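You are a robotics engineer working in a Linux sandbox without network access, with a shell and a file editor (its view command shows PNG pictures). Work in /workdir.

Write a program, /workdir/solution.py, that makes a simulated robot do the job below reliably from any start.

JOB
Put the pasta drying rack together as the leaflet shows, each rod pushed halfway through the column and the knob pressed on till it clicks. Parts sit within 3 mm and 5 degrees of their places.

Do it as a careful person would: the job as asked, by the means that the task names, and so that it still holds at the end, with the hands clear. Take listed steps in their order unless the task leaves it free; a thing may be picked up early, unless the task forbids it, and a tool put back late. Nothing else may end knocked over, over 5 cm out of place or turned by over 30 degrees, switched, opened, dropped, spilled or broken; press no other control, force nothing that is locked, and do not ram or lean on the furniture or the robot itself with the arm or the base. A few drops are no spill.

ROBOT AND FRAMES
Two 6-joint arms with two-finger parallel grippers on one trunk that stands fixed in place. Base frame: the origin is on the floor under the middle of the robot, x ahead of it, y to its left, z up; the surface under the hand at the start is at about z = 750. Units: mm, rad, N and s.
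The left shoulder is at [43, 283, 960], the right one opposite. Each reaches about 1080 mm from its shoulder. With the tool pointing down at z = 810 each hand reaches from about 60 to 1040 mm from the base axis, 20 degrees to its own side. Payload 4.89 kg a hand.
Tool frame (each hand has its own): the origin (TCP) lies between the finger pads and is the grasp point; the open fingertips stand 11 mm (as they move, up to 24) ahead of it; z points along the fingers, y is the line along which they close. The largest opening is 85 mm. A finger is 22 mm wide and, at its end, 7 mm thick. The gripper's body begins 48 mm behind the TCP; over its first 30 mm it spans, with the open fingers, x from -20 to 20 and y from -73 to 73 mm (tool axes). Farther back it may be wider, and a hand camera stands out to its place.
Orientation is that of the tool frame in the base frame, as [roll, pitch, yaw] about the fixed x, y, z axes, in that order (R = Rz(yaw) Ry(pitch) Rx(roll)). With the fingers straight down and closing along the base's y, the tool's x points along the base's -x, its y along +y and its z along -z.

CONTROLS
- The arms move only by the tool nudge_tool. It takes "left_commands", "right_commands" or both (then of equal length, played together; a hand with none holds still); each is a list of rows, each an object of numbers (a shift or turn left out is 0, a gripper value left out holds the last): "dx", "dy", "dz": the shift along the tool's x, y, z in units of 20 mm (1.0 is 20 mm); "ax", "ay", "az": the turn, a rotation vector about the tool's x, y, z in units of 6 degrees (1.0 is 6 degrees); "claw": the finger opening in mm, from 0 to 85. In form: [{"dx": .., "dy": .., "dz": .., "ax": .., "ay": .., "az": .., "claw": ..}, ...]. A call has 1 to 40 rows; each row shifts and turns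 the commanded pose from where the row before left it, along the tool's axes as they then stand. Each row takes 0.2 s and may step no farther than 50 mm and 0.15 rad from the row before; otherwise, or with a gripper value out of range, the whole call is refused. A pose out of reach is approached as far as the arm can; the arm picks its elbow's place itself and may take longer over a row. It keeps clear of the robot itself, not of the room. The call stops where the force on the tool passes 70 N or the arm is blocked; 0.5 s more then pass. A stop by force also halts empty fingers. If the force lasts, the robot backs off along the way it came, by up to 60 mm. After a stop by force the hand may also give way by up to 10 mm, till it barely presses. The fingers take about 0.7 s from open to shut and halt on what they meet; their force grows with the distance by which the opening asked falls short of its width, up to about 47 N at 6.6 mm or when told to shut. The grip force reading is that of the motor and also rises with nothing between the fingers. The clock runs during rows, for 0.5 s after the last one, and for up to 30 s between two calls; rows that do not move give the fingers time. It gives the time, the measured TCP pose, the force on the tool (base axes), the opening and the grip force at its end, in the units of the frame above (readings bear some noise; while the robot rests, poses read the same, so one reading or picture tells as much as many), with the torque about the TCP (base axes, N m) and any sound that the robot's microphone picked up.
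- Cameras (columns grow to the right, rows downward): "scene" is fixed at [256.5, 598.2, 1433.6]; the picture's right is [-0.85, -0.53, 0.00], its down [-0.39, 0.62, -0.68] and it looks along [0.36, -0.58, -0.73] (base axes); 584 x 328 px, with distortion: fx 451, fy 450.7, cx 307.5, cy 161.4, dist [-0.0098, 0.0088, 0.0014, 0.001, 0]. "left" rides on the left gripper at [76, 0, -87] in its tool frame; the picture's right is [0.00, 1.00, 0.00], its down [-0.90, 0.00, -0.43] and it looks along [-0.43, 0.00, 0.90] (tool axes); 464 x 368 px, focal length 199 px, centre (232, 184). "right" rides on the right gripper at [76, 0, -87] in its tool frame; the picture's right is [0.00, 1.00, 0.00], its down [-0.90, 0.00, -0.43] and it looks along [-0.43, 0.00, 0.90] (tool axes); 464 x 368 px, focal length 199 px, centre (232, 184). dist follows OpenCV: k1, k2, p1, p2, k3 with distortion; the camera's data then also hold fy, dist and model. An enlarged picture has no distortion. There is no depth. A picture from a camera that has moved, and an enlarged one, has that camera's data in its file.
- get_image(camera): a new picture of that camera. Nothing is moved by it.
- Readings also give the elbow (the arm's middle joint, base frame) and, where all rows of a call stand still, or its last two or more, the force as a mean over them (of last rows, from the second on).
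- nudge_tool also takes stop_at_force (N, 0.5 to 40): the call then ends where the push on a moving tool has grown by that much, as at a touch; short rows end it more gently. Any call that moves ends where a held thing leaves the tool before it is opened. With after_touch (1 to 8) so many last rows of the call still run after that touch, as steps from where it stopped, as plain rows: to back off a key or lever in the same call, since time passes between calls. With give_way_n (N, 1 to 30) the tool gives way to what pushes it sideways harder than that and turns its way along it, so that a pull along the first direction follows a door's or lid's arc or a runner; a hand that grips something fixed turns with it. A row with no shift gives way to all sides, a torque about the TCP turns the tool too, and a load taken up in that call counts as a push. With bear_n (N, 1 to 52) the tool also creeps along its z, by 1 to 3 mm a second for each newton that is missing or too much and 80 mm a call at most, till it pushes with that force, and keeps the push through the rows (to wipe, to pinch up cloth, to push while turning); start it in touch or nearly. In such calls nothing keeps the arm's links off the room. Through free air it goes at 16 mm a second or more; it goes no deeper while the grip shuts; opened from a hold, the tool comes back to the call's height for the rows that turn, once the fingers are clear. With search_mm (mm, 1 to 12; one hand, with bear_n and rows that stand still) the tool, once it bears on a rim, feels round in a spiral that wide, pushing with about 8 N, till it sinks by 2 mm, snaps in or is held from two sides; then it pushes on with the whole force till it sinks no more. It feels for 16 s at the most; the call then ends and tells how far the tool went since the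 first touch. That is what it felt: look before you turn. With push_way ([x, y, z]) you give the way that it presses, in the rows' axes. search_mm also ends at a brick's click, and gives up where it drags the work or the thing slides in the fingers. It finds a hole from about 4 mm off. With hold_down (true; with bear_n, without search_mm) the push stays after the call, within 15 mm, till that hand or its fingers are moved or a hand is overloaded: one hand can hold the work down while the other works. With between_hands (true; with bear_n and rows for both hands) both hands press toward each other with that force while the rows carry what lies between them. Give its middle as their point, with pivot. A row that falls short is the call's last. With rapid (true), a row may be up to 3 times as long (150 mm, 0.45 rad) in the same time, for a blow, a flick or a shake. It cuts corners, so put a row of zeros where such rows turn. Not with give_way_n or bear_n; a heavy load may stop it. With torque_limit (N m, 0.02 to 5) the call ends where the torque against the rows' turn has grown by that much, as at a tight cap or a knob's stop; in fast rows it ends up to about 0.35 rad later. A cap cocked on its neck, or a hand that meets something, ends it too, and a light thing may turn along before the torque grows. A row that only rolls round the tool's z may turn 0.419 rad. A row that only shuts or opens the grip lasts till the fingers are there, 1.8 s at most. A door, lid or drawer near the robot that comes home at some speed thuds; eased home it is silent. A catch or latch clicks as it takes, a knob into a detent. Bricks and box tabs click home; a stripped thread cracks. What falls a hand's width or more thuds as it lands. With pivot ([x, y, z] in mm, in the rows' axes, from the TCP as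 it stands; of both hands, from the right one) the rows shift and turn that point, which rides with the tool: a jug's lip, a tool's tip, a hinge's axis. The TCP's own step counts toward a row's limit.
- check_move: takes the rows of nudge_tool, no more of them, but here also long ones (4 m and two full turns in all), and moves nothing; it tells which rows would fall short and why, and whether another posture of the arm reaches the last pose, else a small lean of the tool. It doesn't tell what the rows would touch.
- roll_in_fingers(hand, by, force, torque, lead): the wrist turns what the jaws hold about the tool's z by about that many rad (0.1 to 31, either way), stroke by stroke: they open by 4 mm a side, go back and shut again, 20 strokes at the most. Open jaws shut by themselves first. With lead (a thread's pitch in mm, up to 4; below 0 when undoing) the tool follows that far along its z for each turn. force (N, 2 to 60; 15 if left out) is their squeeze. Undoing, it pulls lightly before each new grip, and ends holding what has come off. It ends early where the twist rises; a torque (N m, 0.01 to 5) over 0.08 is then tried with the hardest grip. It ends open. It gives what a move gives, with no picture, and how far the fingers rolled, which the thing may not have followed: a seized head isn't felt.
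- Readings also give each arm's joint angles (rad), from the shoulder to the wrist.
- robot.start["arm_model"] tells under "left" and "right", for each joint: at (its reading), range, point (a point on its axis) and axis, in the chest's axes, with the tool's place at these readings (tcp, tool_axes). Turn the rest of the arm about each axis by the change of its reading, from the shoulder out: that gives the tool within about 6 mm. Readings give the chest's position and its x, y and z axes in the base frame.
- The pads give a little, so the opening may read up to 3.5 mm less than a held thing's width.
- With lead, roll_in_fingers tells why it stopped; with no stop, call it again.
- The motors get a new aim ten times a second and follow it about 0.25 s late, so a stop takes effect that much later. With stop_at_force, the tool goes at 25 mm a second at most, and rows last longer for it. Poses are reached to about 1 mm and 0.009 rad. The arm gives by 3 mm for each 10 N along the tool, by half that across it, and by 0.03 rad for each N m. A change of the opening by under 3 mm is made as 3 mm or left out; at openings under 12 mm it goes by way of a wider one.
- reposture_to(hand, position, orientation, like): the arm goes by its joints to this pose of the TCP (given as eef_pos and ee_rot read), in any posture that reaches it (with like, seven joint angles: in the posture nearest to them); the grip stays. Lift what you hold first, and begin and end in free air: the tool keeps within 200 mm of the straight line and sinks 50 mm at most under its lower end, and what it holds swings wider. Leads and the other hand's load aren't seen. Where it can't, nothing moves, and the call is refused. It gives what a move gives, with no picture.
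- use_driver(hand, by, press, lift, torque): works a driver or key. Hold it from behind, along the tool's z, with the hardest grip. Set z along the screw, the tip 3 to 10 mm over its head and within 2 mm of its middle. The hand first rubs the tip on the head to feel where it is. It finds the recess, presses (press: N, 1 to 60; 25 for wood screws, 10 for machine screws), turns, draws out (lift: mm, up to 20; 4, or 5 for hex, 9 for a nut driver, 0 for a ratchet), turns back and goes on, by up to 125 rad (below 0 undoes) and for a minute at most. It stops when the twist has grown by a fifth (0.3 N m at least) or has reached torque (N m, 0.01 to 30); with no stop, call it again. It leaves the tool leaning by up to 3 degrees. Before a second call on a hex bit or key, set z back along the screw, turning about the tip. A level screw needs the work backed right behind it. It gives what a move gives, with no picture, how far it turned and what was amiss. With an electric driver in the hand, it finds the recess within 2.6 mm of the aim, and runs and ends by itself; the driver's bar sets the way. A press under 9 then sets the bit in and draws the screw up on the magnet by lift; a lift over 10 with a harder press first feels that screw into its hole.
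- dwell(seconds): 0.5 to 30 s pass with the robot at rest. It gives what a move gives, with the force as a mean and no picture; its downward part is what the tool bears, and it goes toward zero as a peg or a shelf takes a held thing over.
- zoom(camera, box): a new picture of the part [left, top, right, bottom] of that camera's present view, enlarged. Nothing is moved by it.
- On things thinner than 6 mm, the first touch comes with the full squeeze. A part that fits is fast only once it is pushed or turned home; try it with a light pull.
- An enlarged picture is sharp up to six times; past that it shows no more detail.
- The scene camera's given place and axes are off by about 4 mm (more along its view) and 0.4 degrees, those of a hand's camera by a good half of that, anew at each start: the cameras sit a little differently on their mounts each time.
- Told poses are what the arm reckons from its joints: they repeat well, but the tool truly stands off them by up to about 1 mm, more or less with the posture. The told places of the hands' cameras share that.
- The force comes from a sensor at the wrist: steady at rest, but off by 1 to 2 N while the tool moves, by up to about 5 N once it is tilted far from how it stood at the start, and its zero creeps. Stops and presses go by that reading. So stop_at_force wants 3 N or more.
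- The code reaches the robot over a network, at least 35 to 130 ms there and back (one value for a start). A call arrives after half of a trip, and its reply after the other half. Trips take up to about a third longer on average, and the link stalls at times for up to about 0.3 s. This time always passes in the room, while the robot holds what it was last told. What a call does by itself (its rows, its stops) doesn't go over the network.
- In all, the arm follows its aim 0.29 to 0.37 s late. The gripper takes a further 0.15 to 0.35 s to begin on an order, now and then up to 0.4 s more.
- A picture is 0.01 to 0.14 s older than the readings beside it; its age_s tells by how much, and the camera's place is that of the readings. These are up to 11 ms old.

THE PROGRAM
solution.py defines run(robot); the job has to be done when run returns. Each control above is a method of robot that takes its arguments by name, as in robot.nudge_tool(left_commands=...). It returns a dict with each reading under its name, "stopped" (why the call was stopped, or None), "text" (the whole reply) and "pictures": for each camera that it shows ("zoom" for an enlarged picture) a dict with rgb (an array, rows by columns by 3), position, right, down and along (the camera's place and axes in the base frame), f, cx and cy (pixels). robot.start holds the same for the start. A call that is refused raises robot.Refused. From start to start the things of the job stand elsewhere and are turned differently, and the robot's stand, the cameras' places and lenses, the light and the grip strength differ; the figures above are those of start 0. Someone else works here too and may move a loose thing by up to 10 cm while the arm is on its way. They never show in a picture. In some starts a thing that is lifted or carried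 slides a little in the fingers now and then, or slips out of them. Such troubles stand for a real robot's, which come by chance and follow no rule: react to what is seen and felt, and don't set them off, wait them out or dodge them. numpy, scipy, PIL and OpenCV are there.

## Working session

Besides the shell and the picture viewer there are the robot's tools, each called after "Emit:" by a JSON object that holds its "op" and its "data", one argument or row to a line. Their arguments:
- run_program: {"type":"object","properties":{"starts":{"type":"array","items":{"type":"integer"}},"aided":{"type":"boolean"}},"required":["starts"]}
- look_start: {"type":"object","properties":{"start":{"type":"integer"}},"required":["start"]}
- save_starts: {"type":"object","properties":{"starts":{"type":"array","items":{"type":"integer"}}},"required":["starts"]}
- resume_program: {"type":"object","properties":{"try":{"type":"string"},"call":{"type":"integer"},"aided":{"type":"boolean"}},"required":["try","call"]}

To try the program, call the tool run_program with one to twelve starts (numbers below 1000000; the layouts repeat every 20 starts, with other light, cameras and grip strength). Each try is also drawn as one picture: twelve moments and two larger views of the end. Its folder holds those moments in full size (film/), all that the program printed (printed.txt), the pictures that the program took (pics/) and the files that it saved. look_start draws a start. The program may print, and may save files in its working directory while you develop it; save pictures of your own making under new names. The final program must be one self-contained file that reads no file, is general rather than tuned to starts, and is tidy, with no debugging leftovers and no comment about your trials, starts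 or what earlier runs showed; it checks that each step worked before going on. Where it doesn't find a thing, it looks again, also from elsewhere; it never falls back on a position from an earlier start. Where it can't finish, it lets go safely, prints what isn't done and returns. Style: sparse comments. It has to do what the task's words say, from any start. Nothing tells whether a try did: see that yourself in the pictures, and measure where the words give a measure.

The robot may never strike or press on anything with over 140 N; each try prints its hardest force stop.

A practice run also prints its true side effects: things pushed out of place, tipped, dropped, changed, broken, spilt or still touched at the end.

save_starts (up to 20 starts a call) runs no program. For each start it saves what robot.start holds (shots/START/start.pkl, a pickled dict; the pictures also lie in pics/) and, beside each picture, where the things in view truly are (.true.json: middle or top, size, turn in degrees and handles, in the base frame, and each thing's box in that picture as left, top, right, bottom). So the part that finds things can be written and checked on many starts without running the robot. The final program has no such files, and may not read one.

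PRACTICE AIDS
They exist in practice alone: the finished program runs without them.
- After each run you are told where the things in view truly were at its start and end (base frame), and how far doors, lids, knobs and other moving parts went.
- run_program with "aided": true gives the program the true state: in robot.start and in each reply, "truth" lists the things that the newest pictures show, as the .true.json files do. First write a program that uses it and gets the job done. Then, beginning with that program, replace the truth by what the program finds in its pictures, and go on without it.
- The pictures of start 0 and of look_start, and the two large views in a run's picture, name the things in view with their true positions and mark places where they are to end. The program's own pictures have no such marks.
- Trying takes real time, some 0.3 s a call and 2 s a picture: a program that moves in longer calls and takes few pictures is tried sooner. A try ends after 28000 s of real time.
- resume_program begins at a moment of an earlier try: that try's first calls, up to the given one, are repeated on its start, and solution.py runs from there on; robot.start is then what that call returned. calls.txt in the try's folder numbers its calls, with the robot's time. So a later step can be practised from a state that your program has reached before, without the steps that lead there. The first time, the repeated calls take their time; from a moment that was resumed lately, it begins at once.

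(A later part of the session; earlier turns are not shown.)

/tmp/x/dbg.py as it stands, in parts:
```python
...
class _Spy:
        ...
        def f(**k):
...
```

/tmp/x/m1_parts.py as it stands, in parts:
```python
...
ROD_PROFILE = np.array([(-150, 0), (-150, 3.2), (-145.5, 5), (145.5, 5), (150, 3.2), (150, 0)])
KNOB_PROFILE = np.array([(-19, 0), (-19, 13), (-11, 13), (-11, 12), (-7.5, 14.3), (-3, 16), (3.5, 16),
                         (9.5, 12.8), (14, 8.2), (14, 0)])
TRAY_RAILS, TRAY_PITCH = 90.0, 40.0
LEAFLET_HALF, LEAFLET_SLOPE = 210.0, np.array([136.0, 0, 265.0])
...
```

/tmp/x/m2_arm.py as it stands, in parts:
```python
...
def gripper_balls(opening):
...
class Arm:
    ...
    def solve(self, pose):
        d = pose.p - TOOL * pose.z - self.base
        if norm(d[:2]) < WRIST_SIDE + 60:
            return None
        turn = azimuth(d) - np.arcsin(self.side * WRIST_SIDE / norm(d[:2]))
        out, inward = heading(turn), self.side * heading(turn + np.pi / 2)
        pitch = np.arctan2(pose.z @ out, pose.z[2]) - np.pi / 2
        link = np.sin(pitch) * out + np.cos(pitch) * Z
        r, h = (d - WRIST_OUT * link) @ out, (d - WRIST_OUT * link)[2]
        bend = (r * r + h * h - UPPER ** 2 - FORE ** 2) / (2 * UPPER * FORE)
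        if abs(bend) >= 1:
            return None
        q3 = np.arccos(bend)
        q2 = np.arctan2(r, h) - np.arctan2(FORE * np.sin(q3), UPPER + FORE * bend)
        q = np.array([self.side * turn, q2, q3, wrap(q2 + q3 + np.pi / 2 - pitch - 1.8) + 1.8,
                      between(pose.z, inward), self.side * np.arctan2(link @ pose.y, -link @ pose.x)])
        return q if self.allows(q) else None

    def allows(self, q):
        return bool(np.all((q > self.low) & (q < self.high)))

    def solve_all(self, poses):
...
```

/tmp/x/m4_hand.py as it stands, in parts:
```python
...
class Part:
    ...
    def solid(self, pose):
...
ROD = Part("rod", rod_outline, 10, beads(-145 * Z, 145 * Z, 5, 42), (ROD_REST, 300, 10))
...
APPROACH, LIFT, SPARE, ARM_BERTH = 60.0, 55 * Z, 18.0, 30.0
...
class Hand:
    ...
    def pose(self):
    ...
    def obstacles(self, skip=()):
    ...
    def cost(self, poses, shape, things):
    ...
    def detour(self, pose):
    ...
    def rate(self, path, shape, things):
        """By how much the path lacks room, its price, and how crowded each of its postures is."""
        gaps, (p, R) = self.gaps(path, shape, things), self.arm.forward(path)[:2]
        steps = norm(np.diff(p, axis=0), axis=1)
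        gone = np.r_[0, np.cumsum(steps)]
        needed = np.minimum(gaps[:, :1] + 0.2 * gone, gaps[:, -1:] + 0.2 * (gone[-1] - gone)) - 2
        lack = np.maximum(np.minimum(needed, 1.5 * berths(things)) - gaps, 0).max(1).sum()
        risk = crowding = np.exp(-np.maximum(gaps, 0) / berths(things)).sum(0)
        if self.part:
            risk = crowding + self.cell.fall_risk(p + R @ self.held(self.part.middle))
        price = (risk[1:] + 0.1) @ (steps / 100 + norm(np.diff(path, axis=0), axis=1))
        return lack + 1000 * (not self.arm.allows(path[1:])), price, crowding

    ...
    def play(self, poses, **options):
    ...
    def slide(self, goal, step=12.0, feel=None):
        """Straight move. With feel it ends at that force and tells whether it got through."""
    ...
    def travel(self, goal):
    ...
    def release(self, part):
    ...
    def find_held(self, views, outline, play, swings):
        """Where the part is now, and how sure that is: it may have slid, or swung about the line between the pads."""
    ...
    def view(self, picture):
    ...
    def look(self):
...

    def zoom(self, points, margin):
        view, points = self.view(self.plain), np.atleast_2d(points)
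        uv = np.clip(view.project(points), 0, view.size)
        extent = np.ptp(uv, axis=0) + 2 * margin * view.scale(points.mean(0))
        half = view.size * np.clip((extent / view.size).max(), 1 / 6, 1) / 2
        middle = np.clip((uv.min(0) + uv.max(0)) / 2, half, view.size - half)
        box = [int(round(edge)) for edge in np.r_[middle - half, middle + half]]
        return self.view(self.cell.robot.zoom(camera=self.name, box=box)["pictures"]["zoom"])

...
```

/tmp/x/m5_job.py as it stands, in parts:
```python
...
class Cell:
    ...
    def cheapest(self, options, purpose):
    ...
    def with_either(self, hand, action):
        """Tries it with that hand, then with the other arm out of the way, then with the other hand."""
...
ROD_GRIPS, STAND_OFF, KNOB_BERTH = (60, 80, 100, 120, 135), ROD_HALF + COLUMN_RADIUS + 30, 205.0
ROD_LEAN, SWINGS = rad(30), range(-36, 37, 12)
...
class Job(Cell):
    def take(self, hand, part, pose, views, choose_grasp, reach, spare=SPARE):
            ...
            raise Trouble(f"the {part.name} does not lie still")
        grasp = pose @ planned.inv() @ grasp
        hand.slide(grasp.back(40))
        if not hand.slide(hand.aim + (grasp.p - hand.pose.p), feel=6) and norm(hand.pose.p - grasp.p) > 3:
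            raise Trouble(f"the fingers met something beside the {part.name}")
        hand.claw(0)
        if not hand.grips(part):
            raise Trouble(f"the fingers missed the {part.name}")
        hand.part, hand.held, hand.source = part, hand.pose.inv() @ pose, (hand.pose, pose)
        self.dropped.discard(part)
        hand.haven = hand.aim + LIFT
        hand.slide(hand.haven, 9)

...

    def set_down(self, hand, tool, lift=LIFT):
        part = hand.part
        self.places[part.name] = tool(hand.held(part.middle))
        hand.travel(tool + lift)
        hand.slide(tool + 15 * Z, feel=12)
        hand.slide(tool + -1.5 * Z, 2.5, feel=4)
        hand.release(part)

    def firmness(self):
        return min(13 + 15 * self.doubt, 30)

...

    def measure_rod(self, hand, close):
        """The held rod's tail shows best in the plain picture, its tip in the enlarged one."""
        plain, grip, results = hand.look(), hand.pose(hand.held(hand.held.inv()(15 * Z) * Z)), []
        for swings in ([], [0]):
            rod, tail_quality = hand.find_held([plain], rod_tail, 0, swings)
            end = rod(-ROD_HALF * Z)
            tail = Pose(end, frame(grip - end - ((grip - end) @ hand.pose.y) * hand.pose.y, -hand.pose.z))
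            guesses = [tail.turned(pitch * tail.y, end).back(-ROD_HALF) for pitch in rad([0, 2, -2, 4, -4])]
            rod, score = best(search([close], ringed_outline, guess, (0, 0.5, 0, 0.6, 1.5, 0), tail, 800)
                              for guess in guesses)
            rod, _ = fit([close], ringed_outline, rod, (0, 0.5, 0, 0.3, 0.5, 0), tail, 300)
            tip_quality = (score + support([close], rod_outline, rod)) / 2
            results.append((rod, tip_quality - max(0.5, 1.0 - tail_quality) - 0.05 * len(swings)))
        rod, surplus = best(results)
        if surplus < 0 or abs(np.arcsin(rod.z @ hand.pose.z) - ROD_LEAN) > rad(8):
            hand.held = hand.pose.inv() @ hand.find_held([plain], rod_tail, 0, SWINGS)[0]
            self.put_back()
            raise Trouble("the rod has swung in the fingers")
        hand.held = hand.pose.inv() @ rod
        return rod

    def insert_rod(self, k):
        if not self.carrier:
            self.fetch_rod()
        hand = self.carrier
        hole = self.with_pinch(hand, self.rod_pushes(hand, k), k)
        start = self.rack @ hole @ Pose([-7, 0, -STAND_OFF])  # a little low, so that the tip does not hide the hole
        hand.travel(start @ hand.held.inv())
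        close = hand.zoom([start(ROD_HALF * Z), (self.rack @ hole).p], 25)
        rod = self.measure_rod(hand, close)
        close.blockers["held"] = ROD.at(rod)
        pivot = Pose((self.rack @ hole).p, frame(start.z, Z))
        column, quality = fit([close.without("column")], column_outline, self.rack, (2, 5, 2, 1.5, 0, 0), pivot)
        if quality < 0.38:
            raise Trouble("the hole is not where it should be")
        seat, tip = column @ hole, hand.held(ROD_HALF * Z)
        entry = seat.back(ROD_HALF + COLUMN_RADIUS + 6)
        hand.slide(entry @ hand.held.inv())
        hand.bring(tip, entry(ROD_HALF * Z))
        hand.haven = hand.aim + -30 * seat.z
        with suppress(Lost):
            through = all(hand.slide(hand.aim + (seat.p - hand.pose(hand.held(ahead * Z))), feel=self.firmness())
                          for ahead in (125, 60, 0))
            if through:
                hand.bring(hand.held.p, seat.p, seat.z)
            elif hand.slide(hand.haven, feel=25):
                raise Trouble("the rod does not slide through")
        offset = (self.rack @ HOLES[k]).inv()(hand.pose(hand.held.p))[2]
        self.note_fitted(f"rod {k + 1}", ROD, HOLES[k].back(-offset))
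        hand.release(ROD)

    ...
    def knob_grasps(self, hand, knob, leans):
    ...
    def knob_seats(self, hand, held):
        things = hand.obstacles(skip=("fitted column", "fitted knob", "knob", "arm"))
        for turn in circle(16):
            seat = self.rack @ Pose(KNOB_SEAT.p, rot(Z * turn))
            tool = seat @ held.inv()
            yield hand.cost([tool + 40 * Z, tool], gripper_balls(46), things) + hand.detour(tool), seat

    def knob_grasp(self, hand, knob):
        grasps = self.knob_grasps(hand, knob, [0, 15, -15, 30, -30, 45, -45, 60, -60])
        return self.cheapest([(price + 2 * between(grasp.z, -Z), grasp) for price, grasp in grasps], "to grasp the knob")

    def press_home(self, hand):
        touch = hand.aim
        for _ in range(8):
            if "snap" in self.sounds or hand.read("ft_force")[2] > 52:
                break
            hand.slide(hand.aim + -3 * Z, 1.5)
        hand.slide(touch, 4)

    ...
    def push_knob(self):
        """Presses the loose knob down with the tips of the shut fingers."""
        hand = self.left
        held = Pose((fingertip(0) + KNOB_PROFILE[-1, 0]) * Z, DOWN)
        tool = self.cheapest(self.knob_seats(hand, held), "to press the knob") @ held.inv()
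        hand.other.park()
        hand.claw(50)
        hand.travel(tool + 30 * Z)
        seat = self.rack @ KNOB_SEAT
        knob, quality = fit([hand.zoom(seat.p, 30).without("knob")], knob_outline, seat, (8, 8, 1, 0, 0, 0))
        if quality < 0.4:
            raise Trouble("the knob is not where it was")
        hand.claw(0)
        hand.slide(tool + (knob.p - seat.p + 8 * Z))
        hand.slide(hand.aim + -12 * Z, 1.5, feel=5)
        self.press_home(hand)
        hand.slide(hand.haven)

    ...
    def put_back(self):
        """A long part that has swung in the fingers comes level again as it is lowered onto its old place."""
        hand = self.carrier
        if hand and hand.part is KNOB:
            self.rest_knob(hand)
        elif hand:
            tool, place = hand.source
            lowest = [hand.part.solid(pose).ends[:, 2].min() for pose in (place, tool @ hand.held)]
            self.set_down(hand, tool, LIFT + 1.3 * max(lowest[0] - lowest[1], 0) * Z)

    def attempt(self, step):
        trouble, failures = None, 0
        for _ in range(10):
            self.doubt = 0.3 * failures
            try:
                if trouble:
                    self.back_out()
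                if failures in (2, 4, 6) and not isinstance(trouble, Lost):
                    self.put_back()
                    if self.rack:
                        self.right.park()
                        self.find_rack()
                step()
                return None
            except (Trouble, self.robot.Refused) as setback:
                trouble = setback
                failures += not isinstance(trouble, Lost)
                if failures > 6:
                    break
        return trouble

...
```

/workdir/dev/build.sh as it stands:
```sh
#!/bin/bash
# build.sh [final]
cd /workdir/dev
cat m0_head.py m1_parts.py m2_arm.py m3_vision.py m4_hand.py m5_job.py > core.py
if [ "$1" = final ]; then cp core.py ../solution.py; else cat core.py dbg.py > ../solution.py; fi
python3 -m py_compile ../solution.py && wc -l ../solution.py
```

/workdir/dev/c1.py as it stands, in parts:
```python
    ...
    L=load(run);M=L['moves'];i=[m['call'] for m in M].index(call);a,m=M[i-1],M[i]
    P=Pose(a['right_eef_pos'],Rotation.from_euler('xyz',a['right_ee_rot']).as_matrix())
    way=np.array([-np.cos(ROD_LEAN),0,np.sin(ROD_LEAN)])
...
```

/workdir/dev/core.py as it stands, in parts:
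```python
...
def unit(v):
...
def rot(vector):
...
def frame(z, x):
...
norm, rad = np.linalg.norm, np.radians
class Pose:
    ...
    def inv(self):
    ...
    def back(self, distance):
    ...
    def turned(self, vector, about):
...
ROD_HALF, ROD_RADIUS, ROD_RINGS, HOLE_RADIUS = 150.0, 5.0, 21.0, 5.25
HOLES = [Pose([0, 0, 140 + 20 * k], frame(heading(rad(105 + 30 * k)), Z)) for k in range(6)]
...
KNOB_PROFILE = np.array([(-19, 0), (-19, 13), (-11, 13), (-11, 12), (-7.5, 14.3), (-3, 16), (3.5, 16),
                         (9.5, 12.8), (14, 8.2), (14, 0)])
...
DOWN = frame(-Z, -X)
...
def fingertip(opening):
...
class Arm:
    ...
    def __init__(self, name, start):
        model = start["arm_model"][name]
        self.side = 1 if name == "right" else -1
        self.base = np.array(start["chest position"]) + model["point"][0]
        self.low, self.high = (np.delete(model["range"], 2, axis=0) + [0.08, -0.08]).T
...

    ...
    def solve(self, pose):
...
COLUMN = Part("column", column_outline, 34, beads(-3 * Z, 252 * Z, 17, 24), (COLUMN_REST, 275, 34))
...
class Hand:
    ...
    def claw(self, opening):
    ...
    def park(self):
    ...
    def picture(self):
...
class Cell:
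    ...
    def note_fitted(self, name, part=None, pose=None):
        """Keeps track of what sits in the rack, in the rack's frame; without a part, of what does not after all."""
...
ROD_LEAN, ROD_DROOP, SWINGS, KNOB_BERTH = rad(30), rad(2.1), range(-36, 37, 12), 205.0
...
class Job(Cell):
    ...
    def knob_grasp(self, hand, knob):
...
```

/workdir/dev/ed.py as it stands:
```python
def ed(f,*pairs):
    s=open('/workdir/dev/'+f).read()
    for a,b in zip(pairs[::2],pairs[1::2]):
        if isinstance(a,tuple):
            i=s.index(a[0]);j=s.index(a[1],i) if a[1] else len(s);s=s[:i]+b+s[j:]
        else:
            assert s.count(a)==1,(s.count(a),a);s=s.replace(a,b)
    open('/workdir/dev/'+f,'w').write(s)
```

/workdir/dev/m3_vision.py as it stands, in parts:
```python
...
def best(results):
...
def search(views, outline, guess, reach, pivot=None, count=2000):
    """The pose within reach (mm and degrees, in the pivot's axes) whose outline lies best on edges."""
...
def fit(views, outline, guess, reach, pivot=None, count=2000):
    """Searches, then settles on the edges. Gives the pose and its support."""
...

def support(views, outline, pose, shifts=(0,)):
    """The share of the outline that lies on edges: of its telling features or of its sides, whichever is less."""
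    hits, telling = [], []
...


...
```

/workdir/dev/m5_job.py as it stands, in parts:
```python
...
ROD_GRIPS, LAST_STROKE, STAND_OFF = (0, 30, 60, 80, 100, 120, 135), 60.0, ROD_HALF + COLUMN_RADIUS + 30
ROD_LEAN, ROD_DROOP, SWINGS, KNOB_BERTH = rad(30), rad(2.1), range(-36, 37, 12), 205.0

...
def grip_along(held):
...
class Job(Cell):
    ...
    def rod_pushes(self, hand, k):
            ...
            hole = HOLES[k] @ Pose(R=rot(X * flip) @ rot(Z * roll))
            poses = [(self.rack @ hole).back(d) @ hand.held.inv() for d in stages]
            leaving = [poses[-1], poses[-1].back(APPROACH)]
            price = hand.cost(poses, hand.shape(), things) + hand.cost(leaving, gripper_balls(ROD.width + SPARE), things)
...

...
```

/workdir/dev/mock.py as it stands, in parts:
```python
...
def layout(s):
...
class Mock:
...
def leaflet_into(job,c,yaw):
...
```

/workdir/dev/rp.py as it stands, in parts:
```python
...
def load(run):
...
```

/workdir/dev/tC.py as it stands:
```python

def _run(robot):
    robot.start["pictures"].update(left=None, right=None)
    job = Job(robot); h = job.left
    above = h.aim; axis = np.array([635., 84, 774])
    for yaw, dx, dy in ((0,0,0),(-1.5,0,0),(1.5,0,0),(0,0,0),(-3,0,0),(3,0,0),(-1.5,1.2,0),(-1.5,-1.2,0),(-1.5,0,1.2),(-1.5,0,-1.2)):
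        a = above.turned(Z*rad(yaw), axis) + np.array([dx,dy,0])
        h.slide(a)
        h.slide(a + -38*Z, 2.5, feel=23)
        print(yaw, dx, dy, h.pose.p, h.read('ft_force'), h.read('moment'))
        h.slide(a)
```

```bash
cd /workdir/dev && python3 - <<'E'
from ed import ed
ed('m1_parts.py',('KNOB_PROFILE =','TRAY_RAILS'),'''KNOB_PROFILE = np.array([(-19, 0), (-19, 12.8), (-10.2, 12.8), (-10.2, 12.3), (-7.5, 13.9), (-3, 16), (3.5, 16),
                         (9, 13.2), (12.6, 9.6), (14, 2.7), (14, 0)])
''')
ed('m2_arm.py','''        return q if self.allows(q) else None

    def allows(self, q):
        return bool(np.all((q > self.low) & (q < self.high)))
''','''        return q if np.all((q > self.low) & (q < self.high)) else None

    def allows(self, path):
        return np.all((path >= np.minimum(self.low, path[0])) & (path <= np.maximum(self.high, path[0])))
''')
ed('m4_hand.py','self.arm.allows(path[1:])','self.arm.allows(path)')
ed('m5_job.py','''            yield hand.cost([tool + 40 * Z, tool], gripper_balls(46), things) + hand.detour(tool), seat
''','''            yield hand.cost([tool + 40 * Z, tool, tool.back(APPROACH)], gripper_balls(46), things) + hand.detour(tool), seat
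''',
('        grasps = self.knob_grasps(hand, knob, [0, 15,','\n    def press_home'),'''        options = []
        for lean in range(-60, 61, 15):
            price, grasp = min(self.knob_grasps(hand, knob, [lean]), key=lambda option: option[0])
            seats = self.knob_seats(hand, grasp.inv() @ knob)
            options.append((price + abs(lean) / 25 + min(price for price, _ in seats), grasp))
        return self.cheapest(options, "to grasp the knob")
''',
('    def set_down(','\n    def firmness'),'''    def set_down(self, hand, tool, hanging=0 * Z):
        part = hand.part
        self.places[part.name] = tool(hand.held(part.middle))
        hand.travel(tool + (LIFT + norm(hanging) * Z))
        hand.slide(tool + 15 * Z, feel=12)
        if hanging.any() and hand.aim.p[2] > tool.p[2] + 60:
            self.lay_flat(hand, tool, unit(hanging * [1, 1, 0]))
        hand.slide(tool + -1.5 * Z, 2.5, feel=4)
        hand.release(part)

    def lay_flat(self, hand, tool, way):
        """Lowers a part that stands on its end in an arc about that end, which belongs that way from the grip."""
        height = hand.aim.p[2] - tool.p[2]
        arc = [tool + height * ((1 - np.cos(angle)) * way + np.sin(angle) * Z) for angle in rad(np.arange(90, 5, -2.5))]
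        if hand.cost(arc, gripper_balls(hand.part.width), hand.obstacles(skip=("rod",))) < np.inf:
            hand.slide(hand.aim + 30 * Z)
            if hand.slide(arc[0] + 30 * Z, feel=8):
                hand.slide(arc[0], feel=6)
                hand.play([pose + (hand.aim.p - arc[0].p) for pose in arc], stop_at_force=12)
''',
('            tool, place = hand.source','\n    def attempt'),'''            ends = hand.part.solid(hand.source @ hand.held).ends - hand.source.p
            low = ends[ends[:, 2].argmin()]
            self.set_down(hand, hand.source, low * (low[2] < -40))
''',
'hand.pose.inv() @ pose, (hand.pose, pose)','hand.pose.inv() @ pose, hand.pose')
E
grep -n "source" m*.py | head; ./build.sh; OMP_NUM_THREADS=1 python3 k1.py 02 | cut -c1-130 | head -16; cat h9.py; python3 h9.py 2>&1 | tail -30 | cut -c1-170; cat p2.py | head -60
```

```text
m4_hand.py:38:        self.other = self.part = self.held = self.source = self.pinch = None
m5_job.py:314:        hand.part, hand.held, hand.source = part, hand.pose.inv() @ pose, hand.pose
m5_job.py:853:            ends = hand.part.solid(hand.source @ hand.held).ends - hand.source.p
m5_job.py:855:            self.set_down(hand, hand.source, low * (low[2] < -40))
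1991 ../solution.py
024_start82 151 was q 0.39 tilt  80 | now q 0.81 tilt  92 [709. 396. 766.] (1.6s) true (711, 397, 766, -90, 90)
028_start77 117 was q 0.48 tilt   0 | now q 0.92 tilt  91 [668. 329. 775.] (1.6s) true (668, 331, 774, 3, 90)
024_start82 152 was q 0.50 tilt  80 | now q 0.87 tilt  91 [709. 396. 765.] (1.6s) true (711, 397, 766, -90, 90)
024_start82 131 was q 0.59 tilt  80 | now q 0.92 tilt  80 [731. 127. 775.] (1.5s) true (734, 127, 774, 103, 79)
028_start77 114 was q 0.63 tilt   0 | now q 0.98 tilt 112 [650. 358. 775.] (1.5s) true (650, 355, 776, 12, 113)
028_start77 135 was q 0.64 tilt  80 | now q 0.92 tilt  78 [679. 512. 766.] (1.5s) true (677, 510, 766, -53, 77)
023_start76 27 was q 0.70 tilt  80 | now q 0.93 tilt  78 [619. 482. 766.] (1.5s) true 
028_start77 121 was q 0.76 tilt  80 | now q 0.95 tilt  80 [663. 331. 775.] (1.6s) true (662, 333, 774, 1, 79)
024_start82 136 was q 0.78 tilt  80 | now q 0.98 tilt  79 [802. 250. 767.] (1.6s) true (803, 253, 766, -14, 79)
023_start79 23 was q 0.78 tilt  80 | now q 0.92 tilt  78 [500. 341. 766.] (1.5s) true 
024_start82 144 was q 0.79 tilt  80 | now q 0.90 tilt  81 [737.  46. 766.] (1.5s) true (740, 44, 766, -82, 80)
028_start77 128 was q 0.86 tilt 180 | now q 0.92 tilt 179 [621. 432. 764.] (1.5s) true (622, 431, 766, 4, 180)
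023_start79 20 was q 0.88 tilt 180 | now q 0.94 tilt 180 [463. 304. 764.] (1.5s) true 
023_start76 20 was q 0.94 tilt 180 | now q 0.99 tilt 179 [453. 142. 763.] (1.5s) true 
023_start78 20 was q 0.96 tilt   0 | now q 0.98 tilt   0 [715. 425. 778.] (1.5s) true 
023_start73 24 was q 0.97 tilt   0 | now q 0.95 tilt   0 [574. 341. 778.] (1.4s) true 
from rp import *
from multiprocessing import Pool
def one(run):
    try: L=load(run)
    except Exception: return []
    o=[]
    for f in L.get('fits') or []:
        if f['where'].startswith('study_knob') and len(f['views'])==2:
            V=views_of(L,f);P,q=find_knob(V);old=Pose(*f['got']);b=[red_blobs(v,True) for v in V]
            if P is None: o.append((0,'%s %d NONE'%(run,f['n'])));continue
            m=crossing([v.camera.p for v in V],[v.rays(x[0][1]) for v,x in zip(V,b)]);e=norm(m+2*P.z-P.p)
            o.append((q<.75 or e>3 or norm(P.p-old.p)>1.5 or min(x[0][0] for x in b)<.7,'%s %d q %.2f (was %.2f) z %.1f moved %.1f %.0fdeg blob %s err %.1f'%(run,f['n'],q,f['q'],P.p[2],norm(P.p-old.p),np.degrees(between(P.z,old.z)),[round(float(x[0][0]),2) for x in b],e)))
    return o
with Pool() as P: R=sum(P.map(one,[d.split('/')[-1] for d in sorted(glob.glob('/workdir/runs/0[12]*')) if d.split('/')[-1]>'013']),[])
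print(len(R));[print(s) for c,s in R if c or 'NONE' in s]
021_start11 102 q 0.98 (was 0.97) z 770.0 moved 0.8 0deg blob [0.91, 0.96] err 3.4
021_start11 104 q 0.94 (was 0.67) z 766.3 moved 0.5 1deg blob [0.73, 0.93] err 3.9
021_start11 118 q 0.95 (was 0.96) z 770.4 moved 1.0 0deg blob [0.8, 0.97] err 5.8
021_start5 25 q 0.99 (was 0.99) z 777.7 moved 0.7 0deg blob [0.99, 0.91] err 3.6
021_start6 25 q 0.98 (was 0.98) z 777.4 moved 0.8 0deg blob [0.99, 0.83] err 3.2
021_start6 89 q 0.98 (was 0.98) z 770.1 moved 1.0 0deg blob [0.94, 0.96] err 3.0
021_start9 25 q 0.99 (was 0.98) z 777.5 moved 0.6 0deg blob [0.99, 0.83] err 3.4
021_start9 81 q 0.99 (was 0.98) z 777.7 moved 0.6 0deg blob [0.99, 0.83] err 3.3
022_start61 82 q 0.98 (was 0.99) z 778.2 moved 0.7 0deg blob [0.98, 0.85] err 3.2
022_start62 20 q 0.98 (was 0.99) z 777.8 moved 0.9 0deg blob [1.0, 0.89] err 3.5
022_start62 76 q 0.98 (was 0.99) z 777.9 moved 0.7 0deg blob [1.0, 0.84] err 3.2
022_start63 20 q 0.96 (was 0.98) z 777.5 moved 0.8 0deg blob [0.98, 0.84] err 3.4
022_start63 88 q 0.98 (was 0.98) z 777.5 moved 0.8 0deg blob [0.98, 0.84] err 3.3
022_start64 20 q 0.98 (was 0.96) z 778.0 moved 0.8 0deg blob [0.99, 0.86] err 3.4
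022_start64 79 q 0.98 (was 0.98) z 777.5 moved 0.6 0deg blob [0.98, 0.85] err 3.3
022_start65 20 q 0.98 (was 0.98) z 778.0 moved 1.0 0deg blob [0.98, 0.82] err 3.3
022_start66 95 q 0.98 (was 0.98) z 769.4 moved 1.0 0deg blob [0.92, 0.97] err 3.6
022_start67 20 q 0.97 (was 0.88) z 763.2 moved 1.0 1deg blob [0.86, 0.94] err 3.2
022_start67 34 q 0.98 (was 0.56) z 769.7 moved 7.2 0deg blob [0.85, 0.99] err 3.2
022_start67 95 q 0.98 (was 0.56) z 769.2 moved 8.2 0deg blob [0.89, 0.96] err 3.7
022_start67 98 q 0.97 (was 0.47) z 769.6 moved 9.6 0deg blob [0.84, 0.91] err 5.9
022_start67 107 q 0.96 (was 0.96) z 770.0 moved 1.2 0deg blob [0.89, 0.96] err 3.9
022_start68 20 q 0.98 (was 1.00) z 777.6 moved 0.8 0deg blob [0.99, 0.83] err 3.4
022_start68 98 q 0.99 (was 0.98) z 777.8 moved 0.6 0deg blob [0.99, 0.83] err 3.2
022_start69 20 q 0.98 (was 0.95) z 777.3 moved 0.9 0deg blob [0.97, 0.9] err 3.1
022_start69 85 q 0.99 (was 0.99) z 777.5 moved 0.8 0deg blob [0.95, 0.84] err 3.6
022_start70 27 q 0.97 (was 0.98) z 770.5 moved 1.2 0deg blob [0.91, 0.99] err 3.9
022_start70 90 q 0.98 (was 0.97) z 770.2 moved 1.0 0deg blob [0.91, 0.98] err 3.3
022_start71 20 q 0.99 (was 0.98) z 769.8 moved 1.1 0deg blob [0.94, 0.97] err 3.7
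022_start71 86 q 0.98 (was 0.96) z 770.1 moved 1.0 0deg blob [0.94, 0.97] err 3.1
from mock import *
from multiprocessing import Pool
EDGE=[365,365,425,318,370,470,315,470,420,465,425,420,372,360,470,420,370,355,465,362]
def one(a):
    s,seed=a
    rg=np.random.default_rng(seed*100+s)
    L=layout(s);m=Mock(s);job=Job(m);f=L['pasta rack foot'][0];lf=L.get('pasta rack leaflet',[dict(centre=[f['centre'][0]+290,f['centre'][1]],yaw=-90)])[0]
    leaflet_into(job,lf['centre'],rad(lf['yaw']+90));e=EDGE[s]
    job.table=cv2.convexHull(np.float32([(e,-620),(e,680),(e+850,680),(e+850,-620)]))[:,0].astype(float)
    b=L['rod board'][0];job.place_tray(Pose([*b['centre'][:2],TABLE],rot(Z*rad(b['yaw']+90))))
    job.rack=Pose([*f['centre'][:2],774.],rot(Z*(rad(f['yaw'])+(seed%2)*np.pi/2)));job.note_fitted('column',COLUMN,Pose())
    def steady(holder,pinch):
        job.unsteady();holder.claw(50);holder.travel((job.rack@pinch).back(60));holder.slide(job.rack@pinch);holder.pinch=pinch
    job.steady=steady;h=job.right;o='';t=time.process_time();h.park()
    rods=sorted([job.tray@Pose([0,y,25],frame(X,Z)) for y in range(-100,101,40)],key=lambda r:norm(r.p-job.rack.p))
    for k in range(6):
        try:
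            st='look';h.peer(job.tray.p+25*Z,420);st='grasp';g=job.rod_grasp(h,rods[k]);h.claw(28);h.travel(g.back(60));h.slide(g);h.claw(10);h.slide(g+LIFT)
            held=g.inv()@rods[k];h.part=ROD;h.held=Pose(held.p,frame(held.z*-np.sign(held.z[0]),-Z))
            st='push';hole=job.with_pinch(h,job.rod_pushes(h,k),k);st='carry'
            goal=(job.rack@hole).back(STAND_OFF)@h.held.inv();path,cr=h.route(goal)
            c=np.array([P(h.held.p) for P in h.arm.poses(path)]);d=depth_inside(job.table,c)
            o+=' [%3d %3d/%3d z%d b%d]'%(np.degrees(azimuth(-(job.rack@hole).z))%360,d[-1],d.min(),c[:,2].max()-c[-1,2],h.held.inv()(12*Z)[2]*-1+.5)
            h.travel(goal);h.slide(job.rack@hole@h.held.inv());job.note_fitted(f'rod {k+1}',ROD,HOLES[k]);h.release(ROD)
            st='inspect';hl=job.rack@HOLES[k];h.peer(hl([-21*Z,21*Z]),330,(55,45,35),azimuth(hl.z)+rad([70,90,110,250,270,290]))
        except Trouble as e: o+=' FAIL(%s %s)'%(st,e);h.part=None;job.note_fitted(f'rod {k+1}',ROD,HOLES[k])
    return '%2d %d %s %.0fs rows %d'%(s,seed,o,time.process_time()-t,m.rows)
with Pool() as P:
    for r in P.map(one,[(s,0) for s in range(20)]): print(r)
```

```bash
cd /workdir/dev && cat tD.py | head -40; python3 - <<'E'
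from ed import ed
ed('m3_vision.py','shifts=(0,)):','shifts=(0, 0)):')
ed('m4_hand.py','''    def zoom(self, points, margin):
        view,''','''    def zoom(self, points, margin):
        return self.view(self.enlarged(points, margin))

    def enlarged(self, points, margin):
        view,''','''        return self.view(self.cell.robot.zoom(camera=self.name, box=box)["pictures"]["zoom"])''','''        return self.cell.robot.zoom(camera=self.name, box=box)["pictures"]["zoom"]''')
ed('m5_job.py',('    def measure_rod(','        if surplus < 0'),'''    def measure_rod(self, hand, close_ups):
        """The held rod's tail shows best in the plain picture, its tip in the enlarged ones."""
        plain, before, results = hand.look(), hand.pose @ hand.held, []
        grip, nearest = before(grip_along(hand.held) * Z), max(grip_along(hand.held) - 90, -ROD_HALF)
        for swings in ([], [0]):
            rod, _ = hand.find_held([plain], rod_tail, 0, swings)
            slid = before.inv()(rod.p)[2]
            end = rod((nearest - slid * (abs(slid) < 2.5)) * Z)
            tail = Pose(end, frame(grip - end - ((grip - end) @ hand.pose.y) * hand.pose.y, -hand.pose.z))
            guesses = [tail.turned(pitch * tail.y, end).back(nearest) for pitch in rad([0, 2, -2, 4, -4])]
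            rod, score = best(search(close_ups, ringed_outline, guess, (0, 0.5, 0, 0.6, 1.5, 0), tail, 800)
                              for guess in guesses)
            rod, _ = fit(close_ups, ringed_outline, rod, (0, 0.5, 0, 0.3, 0.5, 0), tail, 300)
            results.append((rod, (score + support(close_ups, rod_outline, rod)) / 2 - 0.05 * len(swings)))
        rod, quality = best(results)
''','if surplus < 0 or','if quality < 0.55 or',
('        hand.travel(start @ hand.held.inv())','        close.blockers["held"] = ROD'),'''        hand.travel(start.turned(ROD_SKEW, start.p) @ hand.held.inv())
        beside_column = hand.enlarged(hand.pose(hand.held(ROD_HALF * Z)), 25)
        hand.slide(start @ hand.held.inv())
        close = hand.zoom([start(ROD_HALF * Z), (self.rack @ hole).p], 25)
        rod = self.measure_rod(hand, [hand.view(beside_column), close])
''',
'''            poses = [(self.rack @ hole).back(d) @ hand.held.inv() for d in stages]
''','''            rods = [(self.rack @ hole).back(d) for d in stages]
            poses = [rod @ hand.held.inv() for rod in [rods[0].turned(ROD_SKEW, rods[0].p)] + rods]
''',
'ROD_LEAN, ROD_DROOP, SWINGS, KNOB_BERTH = rad(30), rad(2.1), range(-36, 37, 12), 205.0','ROD_LEAN, ROD_DROOP, ROD_SKEW = rad(30), rad(2.1), rad(-8) * Z\nSWINGS, KNOB_BERTH = range(-36, 37, 12), 205.0')
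E
./build.sh; OMP_NUM_THREADS=1 timeout 560 python3 p2.py | cut -c1-200
```

```text
# test hook: let go of parts in mid-carry
_D = dict(rng=None, left=None)
_play = Hand.play
def _play2(self, poses, **options):
    if _D['rng'] is None:
        _D['rng'] = np.random.default_rng(int(self.plain['rgb'].sum()) + SEED); _D['left'] = dict(DROPS)
    caller = _sys._getframe(1)
    if self.part and caller.f_code.co_name == 'travel' and len(poses) > 12 and _D['left'][self.part.name][0] > 0:
        n, p = _D['left'][self.part.name]
        if _D['rng'].random() < p:
            _D['left'][self.part.name] = n - 1, p
            i = int(_D['rng'].integers(1, min(len(poses), 38)))
            rows = as_rows(self.aim, poses[:i + 2]); rows[i - 1]['claw'] = self.part.width + 8
            self.send(rows); self.aim = poses[len(rows) - 1]; self.send([{'claw': 0}, {}, {}])
            _log('  TROUBLE-HOOK dropped', self.part.name, self.pose(self.held(self.part.middle)), 'depth', int(depth_inside(self.cell.table, self.pose(self.held(self.part.middle)))))
            self.check_grip()
    return _play(self, poses, **options)
Hand.play = _play2
1998 ../solution.py
 0 0  [271 272/210 z0 b1] [301 370/210 z0 b1] [150  96/ 96 z0 b1] [181  72/ 72 z23 b1] [210 100/ 99 z0 b1] [241 173/173 z0 b1] 17s rows 886
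 1 0  [196   5/  5 z0 b1] [226  58/ 58 z0 b1] [255 147/147 z0 b1] [286 249/225 z0 b1] [316 336/232 z0 b1] [346 386/243 z2 b1] 19s rows 892
 2 0  [163  84/ 84 z0 b1] [192  81/ 81 z0 b1] [222 128/128 z0 b1] [253 215/186 z0 b1] [283 317/146 z0 b1] [313 407/106 z0 b1] 19s rows 847
 3 0  [183 -45/-45 z0 b1] [213 -12/-12 z0 b1] [244  64/ 64 z0 b1] [274 164/164 z0 b1] [304 261/223 z0 b1] [334 328/214 z0 b1] 17s rows 1012
 4 0  [260 159/159 z1 b1] [290 261/254 z0 b1] [320 344/255 z0 b1] [170   0/  0 z28 b1] [199   8/  8 z3 b1] [230  67/ 67 z2 b1] 19s rows 899
 5 0  [259 139/139 z1 b1] [289 241/234 z3 b1] [319 325/236 z0 b1] [169 -16/-16 z1 b1] [198  -9/ -9 z4 b1] [229  47/ 47 z0 b1] 20s rows 910
 6 0  [282 344/245 z3 b1] [312 414/247 z2 b1] [161 116/102 z0 b1] [192 111/110 z0 b1] [221 157/157 z0 b1] [252 243/243 z0 b1] 19s rows 889
 7 0  [245  76/ 76 z0 b1] [275 177/177 z0 b1] [305 272/230 z0 b1] [335 338/225 z0 b1] [184 -36/-36 z0 b1] [215  -1/ -1 z5 b1] 19s rows 1005
 8 0  [241 197/197 z0 b1] [271 296/296 z4 b1] [301 394/317 z0 b1] [151 120/120 z2 b1] [181  96/ 96 z12 b1] [211 124/124 z0 b1] 17s rows 920
 9 0  [215  72/ 72 z0 b1] [244 150/150 z0 b1] [275 251/233 z0 b1] [305 346/220 z0 b1] [154  55/ 55 z78 b1] [185  37/ 37 z8 b1] 19s rows 890
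10 0  [178  99/ 99 z0 b1] [208 122/122 z0 b1] [238 191/183 z0 b1] [268 289/184 z1 b1] [298 388/185 z0 b1] [148 128/112 z91 b1] 20s rows 875
11 0  [137 171/171 z13 b1] [167 124/124 z0 b1] [196 127/127 z0 b1] [227 181/181 z0 b1] [257 271/229 z0 b1] [287 373/189 z0 b1] 18s rows 921
12 0  [264 275/210 z0 b1] [294 371/208 z7 b1] [143 136/ 94 z0 b1] [174 100/100 z0 b1] [203 116/115 z1 b1] [234 180/180 z0 b1] 18s rows 887
13 0  [248 132/132 z0 b1] [278 233/233 z0 b1] [308 327/236 z0 b1] [338 388/229 z2 b1] [188  10/ 10 z2 b1] [218  50/ 50 z0 b1] 18s rows 924
14 0  [162  12/ 12 z0 b1] [191   7/  7 z0 b1] [221  53/ 53 z0 b1] [252 139/139 z0 b1] [282 240/202 z0 b1] [312 331/164 z0 b1] 20s rows 874
15 0  [262 258/258 z0 b1] [292 359/303 z0 b1] [141 130/101 z0 b1] [172  90/ 90 z0 b1] [201 103/103 z0 b1] [232 164/164 z3 b1] 17s rows 920
16 0  [264 166/166 z0 b1] [294 267/209 z2 b1] [324 346/203 z6 b1] [174  -8/ -8 z11 b1] [203   7/  7 z0 b1] [234  71/ 71 z1 b1] 18s rows 907
17 0  [182  14/ 14 z0 b1] [212  43/ 43 z0 b1] [241 118/118 z0 b1] [272 217/203 z0 b1] [302 315/199 z0 b1] [332 384/188 z1 b1] 20s rows 907
18 0  [212 139/139 z0 b1] [243 215/215 z2 b1] [273 315/252 z0 b1] [303 412/251 z0 b1] [153 129/115 z0 b1] [183 108/108 z0 b1] 20s rows 967
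19 0  [313 334/161 z0 b1] [163  11/ 11 z0 b1] [192   8/  8 z0 b1] [223  55/ 55 z0 b1] [252 142/142 z0 b1] [283 244/123 z2 b1] 21s rows 869
```

```bash
cd /workdir/dev && cat > tE_make.py <<'E'
from rp import *
run,call=sys.argv[1],int(sys.argv[2])
L=load(run);M=L['moves'];i=[m['call'] for m in M].index(call);a=M[i-2]
s0=pickle.load(open('/workdir/shots/0/start.pkl','rb'))
model=json.loads(json.dumps(s0['arm_model'],default=lambda x:x.tolist()))
open('tE.py','w').write('''
def _run(robot):
    robot.start = dict(robot.start, arm_model=%r, pictures={h: robot.get_image(camera=h)['pictures'][h] for h in ('left', 'right')})
    job = Job(robot); h = job.right
    job.table = cv2.convexHull(np.float32([(400,-620),(400,680),(1250,680),(1250,-620)]))[:,0].astype(float)
    h.part, h.held = ROD, Pose(12 * Z, frame(np.array([-np.cos(ROD_LEAN), 0, np.sin(ROD_LEAN)]), -Z))
    h.source = Pose(%r, Rotation.from_euler('xyz', %r).as_matrix())
    close = h.zoom(h.pose(h.held(150 * Z)), 25)
    with suppress(Trouble): job.measure_rod(h, [close, close])
    h.picture(); robot.get_image(camera='scene')
'''%(model,list(a['right_eef_pos']),list(a['right_ee_rot'])))
E
python3 tE_make.py 028_start77 110 && cat core.py dbg.py tE.py > ../solution.py; sed -n 108,114p ../runs/028_start77/calls.txt | cut -c1-120
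```

```text
108 250.0 s nudge_tool
109 252.6 s nudge_tool
110 259.2 s nudge_tool
111 259.3 s zoom
112 259.5 s get_image
113 266.6 s nudge_tool
114 268.7 s nudge_tool
```

Emit:
{"op": "resume_program", "data": {
  "try": "028_start77",
  "call": 110,
  "aided": true
}}

```text
start 77: the program ran to its end; ended at 299 s after 15 calls; force stops 0; side effects: drier column is still touched; picture: runs/029_start77/film.png
truly, at the start (base frame, mm): pasta rack foot middle [566.0, -33.0, 762.0], turned -103.0 degrees; rack column middle [548.0, 258.0, 783.0], turned -81.0 degrees; drying rod middle [571.0, -232.0, 775.0], turned -6.0 degrees; drying rod middle [567.0, -271.0, 775.0], turned -6.0 degrees; drying rod middle [563.0, -311.0, 775.0], turned -6.0 degrees; drying rod middle [559.0, -351.0, 775.0], turned -6.0 degrees; drying rod middle [555.0, -391.0, 775.0], turned -6.0 degrees; drying rod middle [551.0, -431.0, 775.0], turned -6.0 degrees; rack knob middle [600.0, 324.0, 774.0], turned -45.0 degrees; column board middle [546.0, 275.0, 762.0], turned -81.0 degrees; rod board middle [561.0, -332.0, 763.0], turned -96.0 degrees; pasta rack leaflet middle [877.0, 46.0, 883.0], turned -90.0 degrees
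truly, at the end (base frame, mm): pasta rack foot middle [566.0, -33.0, 762.0], turned -103.0 degrees; rack column middle [566.0, -33.0, 899.0], turned -104.0 degrees; drying rod middle [566.0, -33.0, 913.0], turned 2.0 degrees; drying rod middle [565.0, -33.0, 933.0], turned 31.0 degrees; drying rod middle [519.0, -308.0, 775.0], turned -6.0 degrees; drying rod middle [559.0, -351.0, 775.0], turned -6.0 degrees; drying rod middle [555.0, -391.0, 775.0], turned -6.0 degrees; drying rod middle [551.0, -431.0, 775.0], turned -6.0 degrees; rack knob middle [600.0, 324.0, 774.0], turned -45.0 degrees; rod board middle [561.0, -332.0, 763.0], turned -96.0 degrees; pasta rack leaflet middle [877.0, 46.0, 883.0], turned -90.0 degrees; column board middle [546.0, 275.0, 762.0], turned -81.0 degrees
```

```bash
cd /workdir/dev && grep -v "FIT\|SUP\|truth" ../runs/029_start77/dbg.txt | cut -c1-150; python3 tE_make.py 028_start45 183 && cat core.py dbg.py tE.py > ../solution.py
```

```text
5 t=267 R travel<set_down<put_back n=21 [559.1, -311.3, 974.8] F [-0.1, 0.8, 1.2] w 9.6   
6 t=270 R slide<set_down<put_back n=37 [559.4, -311.5, 933.3] F [0.9, 0.4, 1.2] w 9.6  STOP stopped in row 11 (right hand): the force on the tool chan
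7 t=272 R slide<lay_flat<set_down n=5 [558.3, -311.5, 964.0] F [0.2, 0.5, 0.5] w 9.6   
8 t=279 R slide<lay_flat<set_down n=32 [409.8, -299.2, 964.7] F [0.9, 0.8, 0.6] w 9.6   
9 t=281 R slide<lay_flat<set_down n=8 [409.5, -299.5, 934.5] F [0.5, 0.9, 1.7] w 9.6   
10 t=291 R lay_flat<set_down<put_back n=36 [554.6, -312.4, 807.1] F [1.4, 1.5, 4.5] w 9.6   
11 t=294 R slide<set_down<put_back n=11 [557.1, -312.7, 787.0] F [2.3, 1.4, 6.2] w 9.6   
12 t=297 R claw<release<set_down n=3 [556.9, -312.7, 786.9] F [0.4, 0.8, 1.6] w 28.0   
13 t=299 R slide<release<set_down n=8 [526.6, -310.0, 837.9] F [0.5, 0.4, 0.8] w 28.0   
  TROUBLE ('the rod has swung in the fingers',) measure_rod<_run<run
cpu 2 calls 15 pics 6
```

View /workdir/runs/029_start77/film.png

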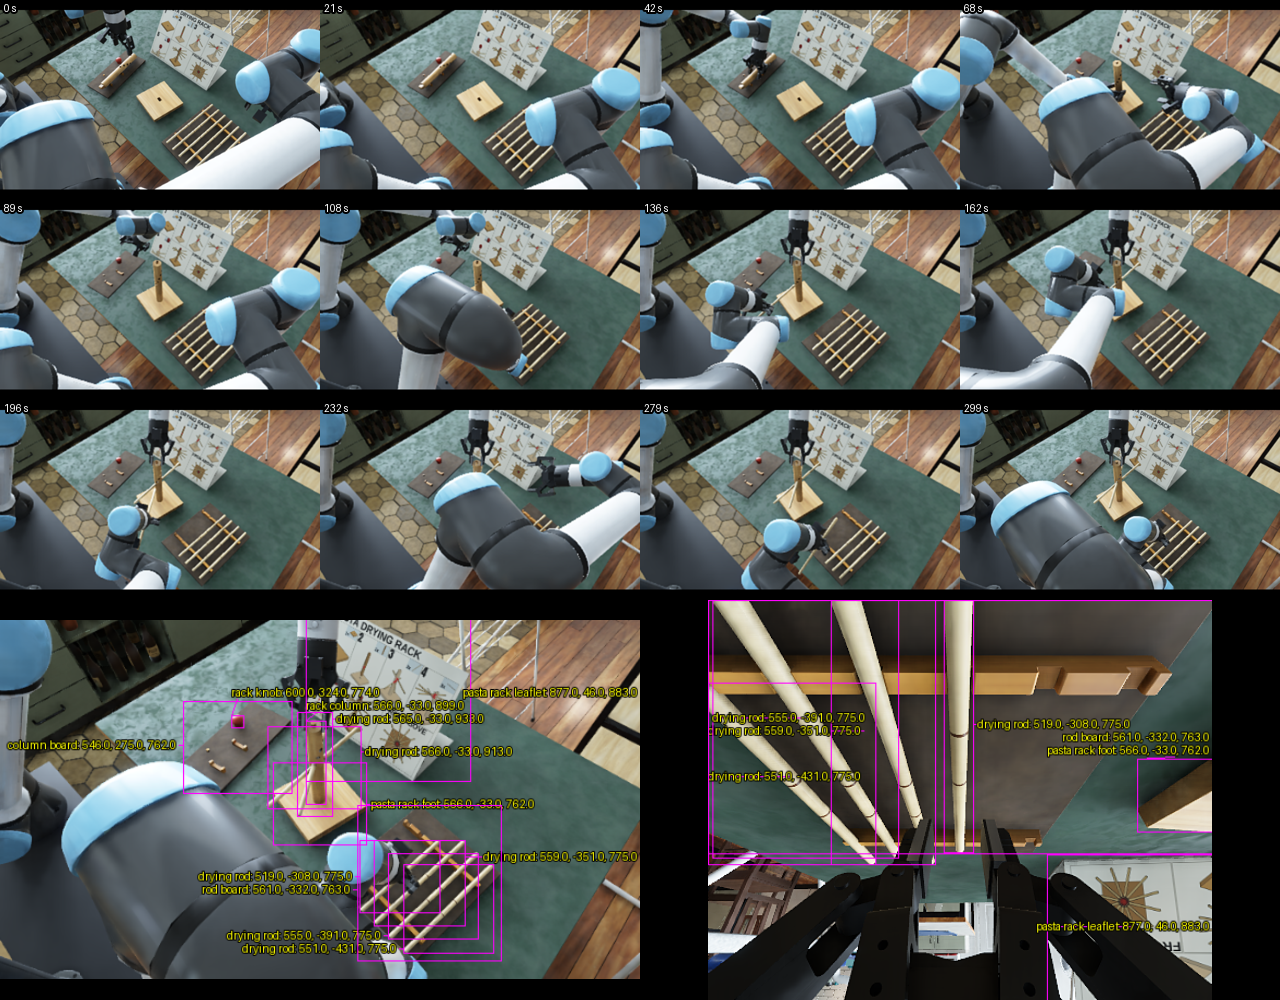

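Emit:
{"op": "resume_program", "data": {
  "try": "028_start45",
  "call": 183,
  "aided": true
}}

```text
start 45: the program ran to its end; ended at 461 s after 15 calls; force stops 0; side effects: drier column is still touched; picture: runs/030_start45/film.png
truly, at the start (base frame, mm): pasta rack foot middle [647.0, -9.0, 762.0], turned -26.0 degrees; rack column middle [728.0, 262.0, 783.0], turned -92.0 degrees; drying rod middle [715.0, -210.0, 775.0], turned 2.0 degrees; drying rod middle [716.0, -250.0, 775.0], turned 2.0 degrees; drying rod middle [718.0, -290.0, 775.0], turned 2.0 degrees; drying rod middle [720.0, -330.0, 775.0], turned 2.0 degrees; drying rod middle [722.0, -370.0, 775.0], turned 2.0 degrees; drying rod middle [723.0, -410.0, 775.0], turned 2.0 degrees; rack knob middle [645.0, 323.0, 774.0], turned -117.0 degrees; rod board middle [719.0, -310.0, 763.0], turned -88.0 degrees; column board middle [729.0, 279.0, 762.0], turned -92.0 degrees
truly, at the end (base frame, mm): pasta rack foot middle [647.0, -9.0, 762.0], turned -26.0 degrees; rack column middle [647.0, -8.0, 899.0], turned 154.0 degrees; drying rod middle [646.0, -9.0, 913.0], turned 78.0 degrees; drying rod middle [646.0, -7.0, 933.0], turned 109.0 degrees; drying rod middle [647.0, -8.0, 953.0], turned 139.0 degrees; drying rod middle [647.0, -8.0, 973.0], turned -11.0 degrees; drying rod middle [676.0, -370.0, 776.0], turned 4.0 degrees; drying rod middle [723.0, -409.0, 775.0], turned 2.0 degrees; rack knob middle [645.0, 323.0, 774.0], turned -117.0 degrees; rod board middle [719.0, -309.0, 763.0], turned -88.0 degrees; column board middle [729.0, 279.0, 762.0], turned -92.0 degrees; pasta rack leaflet middle [1014.0, -48.0, 883.0], turned -93.0 degrees
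```

```bash
cd /workdir/dev && ./build.sh && cat > p4.py <<'E'
from mock import *
from multiprocessing import Pool
EDGE=[365,365,425,318,370,470,315,470,420,465,425,420,372,360,470,420,370,355,465,362]
def one(s):
    L=layout(s);m=Mock(s);job=Job(m);f=L['pasta rack foot'][0];lf=L.get('pasta rack leaflet',[dict(centre=[f['centre'][0]+290,f['centre'][1]],yaw=-90)])[0]
    leaflet_into(job,lf['centre'],rad(lf['yaw']+90));e=EDGE[s]
    job.table=cv2.convexHull(np.float32([(e,-620),(e,680),(e+850,680),(e+850,-620)]))[:,0].astype(float)
    job.rack=Pose([*f['centre'][:2],774.],rot(Z*(rad(f['yaw']))));job.note_fitted('column',COLUMN,Pose())
    for k in range(6): job.note_fitted(f'rod {k+1}',ROD,HOLES[k])
    job.right.park();h=job.left;h.park()
    c=L.get('rack knob',[dict(centre=[600,330])])[0]['centre'];knob=Pose([*c[:2],777]);t=time.process_time()
    g=job.knob_grasp(h,knob);t=time.process_time()-t;held=g.inv()@knob;h.travel(g.back(60))
    seat=job.cheapest(job.knob_seats(h,held),'');T=seat@held.inv()
    hp=Pose((fingertip(0) + KNOB_PROFILE[-1, 0]) * Z, DOWN)
    return '%2d rack %s lean %3.0f q3 %.2f back %.2f (%.1fs) press L %.1f R %.1f'%(s,job.rack.p[:2],np.degrees(np.arcsin(g.x[2])),h.arm.solve(T)[2],h.arm.solve(T.back(60))[2],t,*[min(p for p,_ in job.knob_seats(x,hp)) for x in (h,h.other)])
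with Pool() as P:
    for r in P.map(one,range(20)): print(r)
E
OMP_NUM_THREADS=1 python3 p4.py
```

```text
1998 ../solution.py
 0 rack [634.  83.] lean   0 q3 1.30 back 1.16 (0.3s) press L 0.2 R 0.8
 1 rack [560.  93.] lean   0 q3 1.52 back 1.38 (0.4s) press L 0.1 R 0.3
 2 rack [698. -68.] lean -15 q3 1.06 back 0.99 (0.3s) press L inf R 0.4
 3 rack [469. 187.] lean   0 q3 1.85 back 1.71 (0.3s) press L 0.1 R 0.4
 4 rack [564. 117.] lean   0 q3 1.55 back 1.41 (0.4s) press L 0.1 R 0.5
 5 rack [647.  -9.] lean   0 q3 1.06 back 0.90 (0.4s) press L 0.3 R 0.2
 6 rack [619.  27.] lean   0 q3 1.24 back 1.09 (0.3s) press L 0.2 R 0.2
 7 rack [630. 119.] lean -15 q3 1.30 back 1.15 (0.4s) press L 0.2 R 1.2
 8 rack [713.  31.] lean   0 q3 0.91 back 0.73 (0.3s) press L 0.7 R 1.4
 9 rack [699. -40.] lean -15 q3 1.14 back 1.07 (0.3s) press L 1.3 R 0.5
10 rack [721.  63.] lean -30 q3 1.54 back 1.54 (0.3s) press L 0.7 R inf
11 rack [736. -15.] lean -15 q3 1.04 back 0.96 (0.3s) press L inf R 1.3
12 rack [668. -69.] lean   0 q3 0.80 back 0.59 (0.3s) press L 1.1 R 0.1
13 rack [566.  71.] lean   0 q3 1.47 back 1.33 (0.4s) press L 0.1 R 0.2
14 rack [670. -44.] lean   0 q3 0.88 back 0.69 (0.4s) press L 0.9 R 0.2
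15 rack [706.  33.] lean   0 q3 0.94 back 0.77 (0.3s) press L 0.7 R 1.3
16 rack [557.  10.] lean -15 q3 1.45 back 1.33 (0.4s) press L 0.2 R 0.1
17 rack [566. -33.] lean   0 q3 1.25 back 1.11 (0.4s) press L 0.1 R 0.1
18 rack [770. 118.] lean   0 q3 0.85 back 0.65 (0.3s) press L 0.9 R inf
19 rack [562. -71.] lean   0 q3 1.17 back 1.01 (0.3s) press L 0.2 R 0.1
```

```bash
cd /workdir/dev && python3 - <<'E'
from ed import ed
ed('m5_job.py',('        hand = self.left\n        held = Pose((fingertip(0)','        knob, quality = fit([hand.zoom(seat.p, 30)'),'''        held = Pose((fingertip(0) + KNOB_PROFILE[-1, 0]) * Z, DOWN)
        hand, seat = self.with_either(self.left, lambda hand: self.cheapest(self.knob_seats(hand, held), "to press the knob"))
        tool = seat @ held.inv()
        hand.other.park()
        hand.claw(50)
        hand.travel(tool + 30 * Z)
''')
E
./build.sh; python3 lint.py | tail
```

```text
1997 ../solution.py
unused find_bars low
unused find_bars high
unused route swerve
unused peer sights
unused survey top
unused study_foot wood
unused study_knob sight
unused lay_flat height
unused turning_grasp wanted
longest line 136
```

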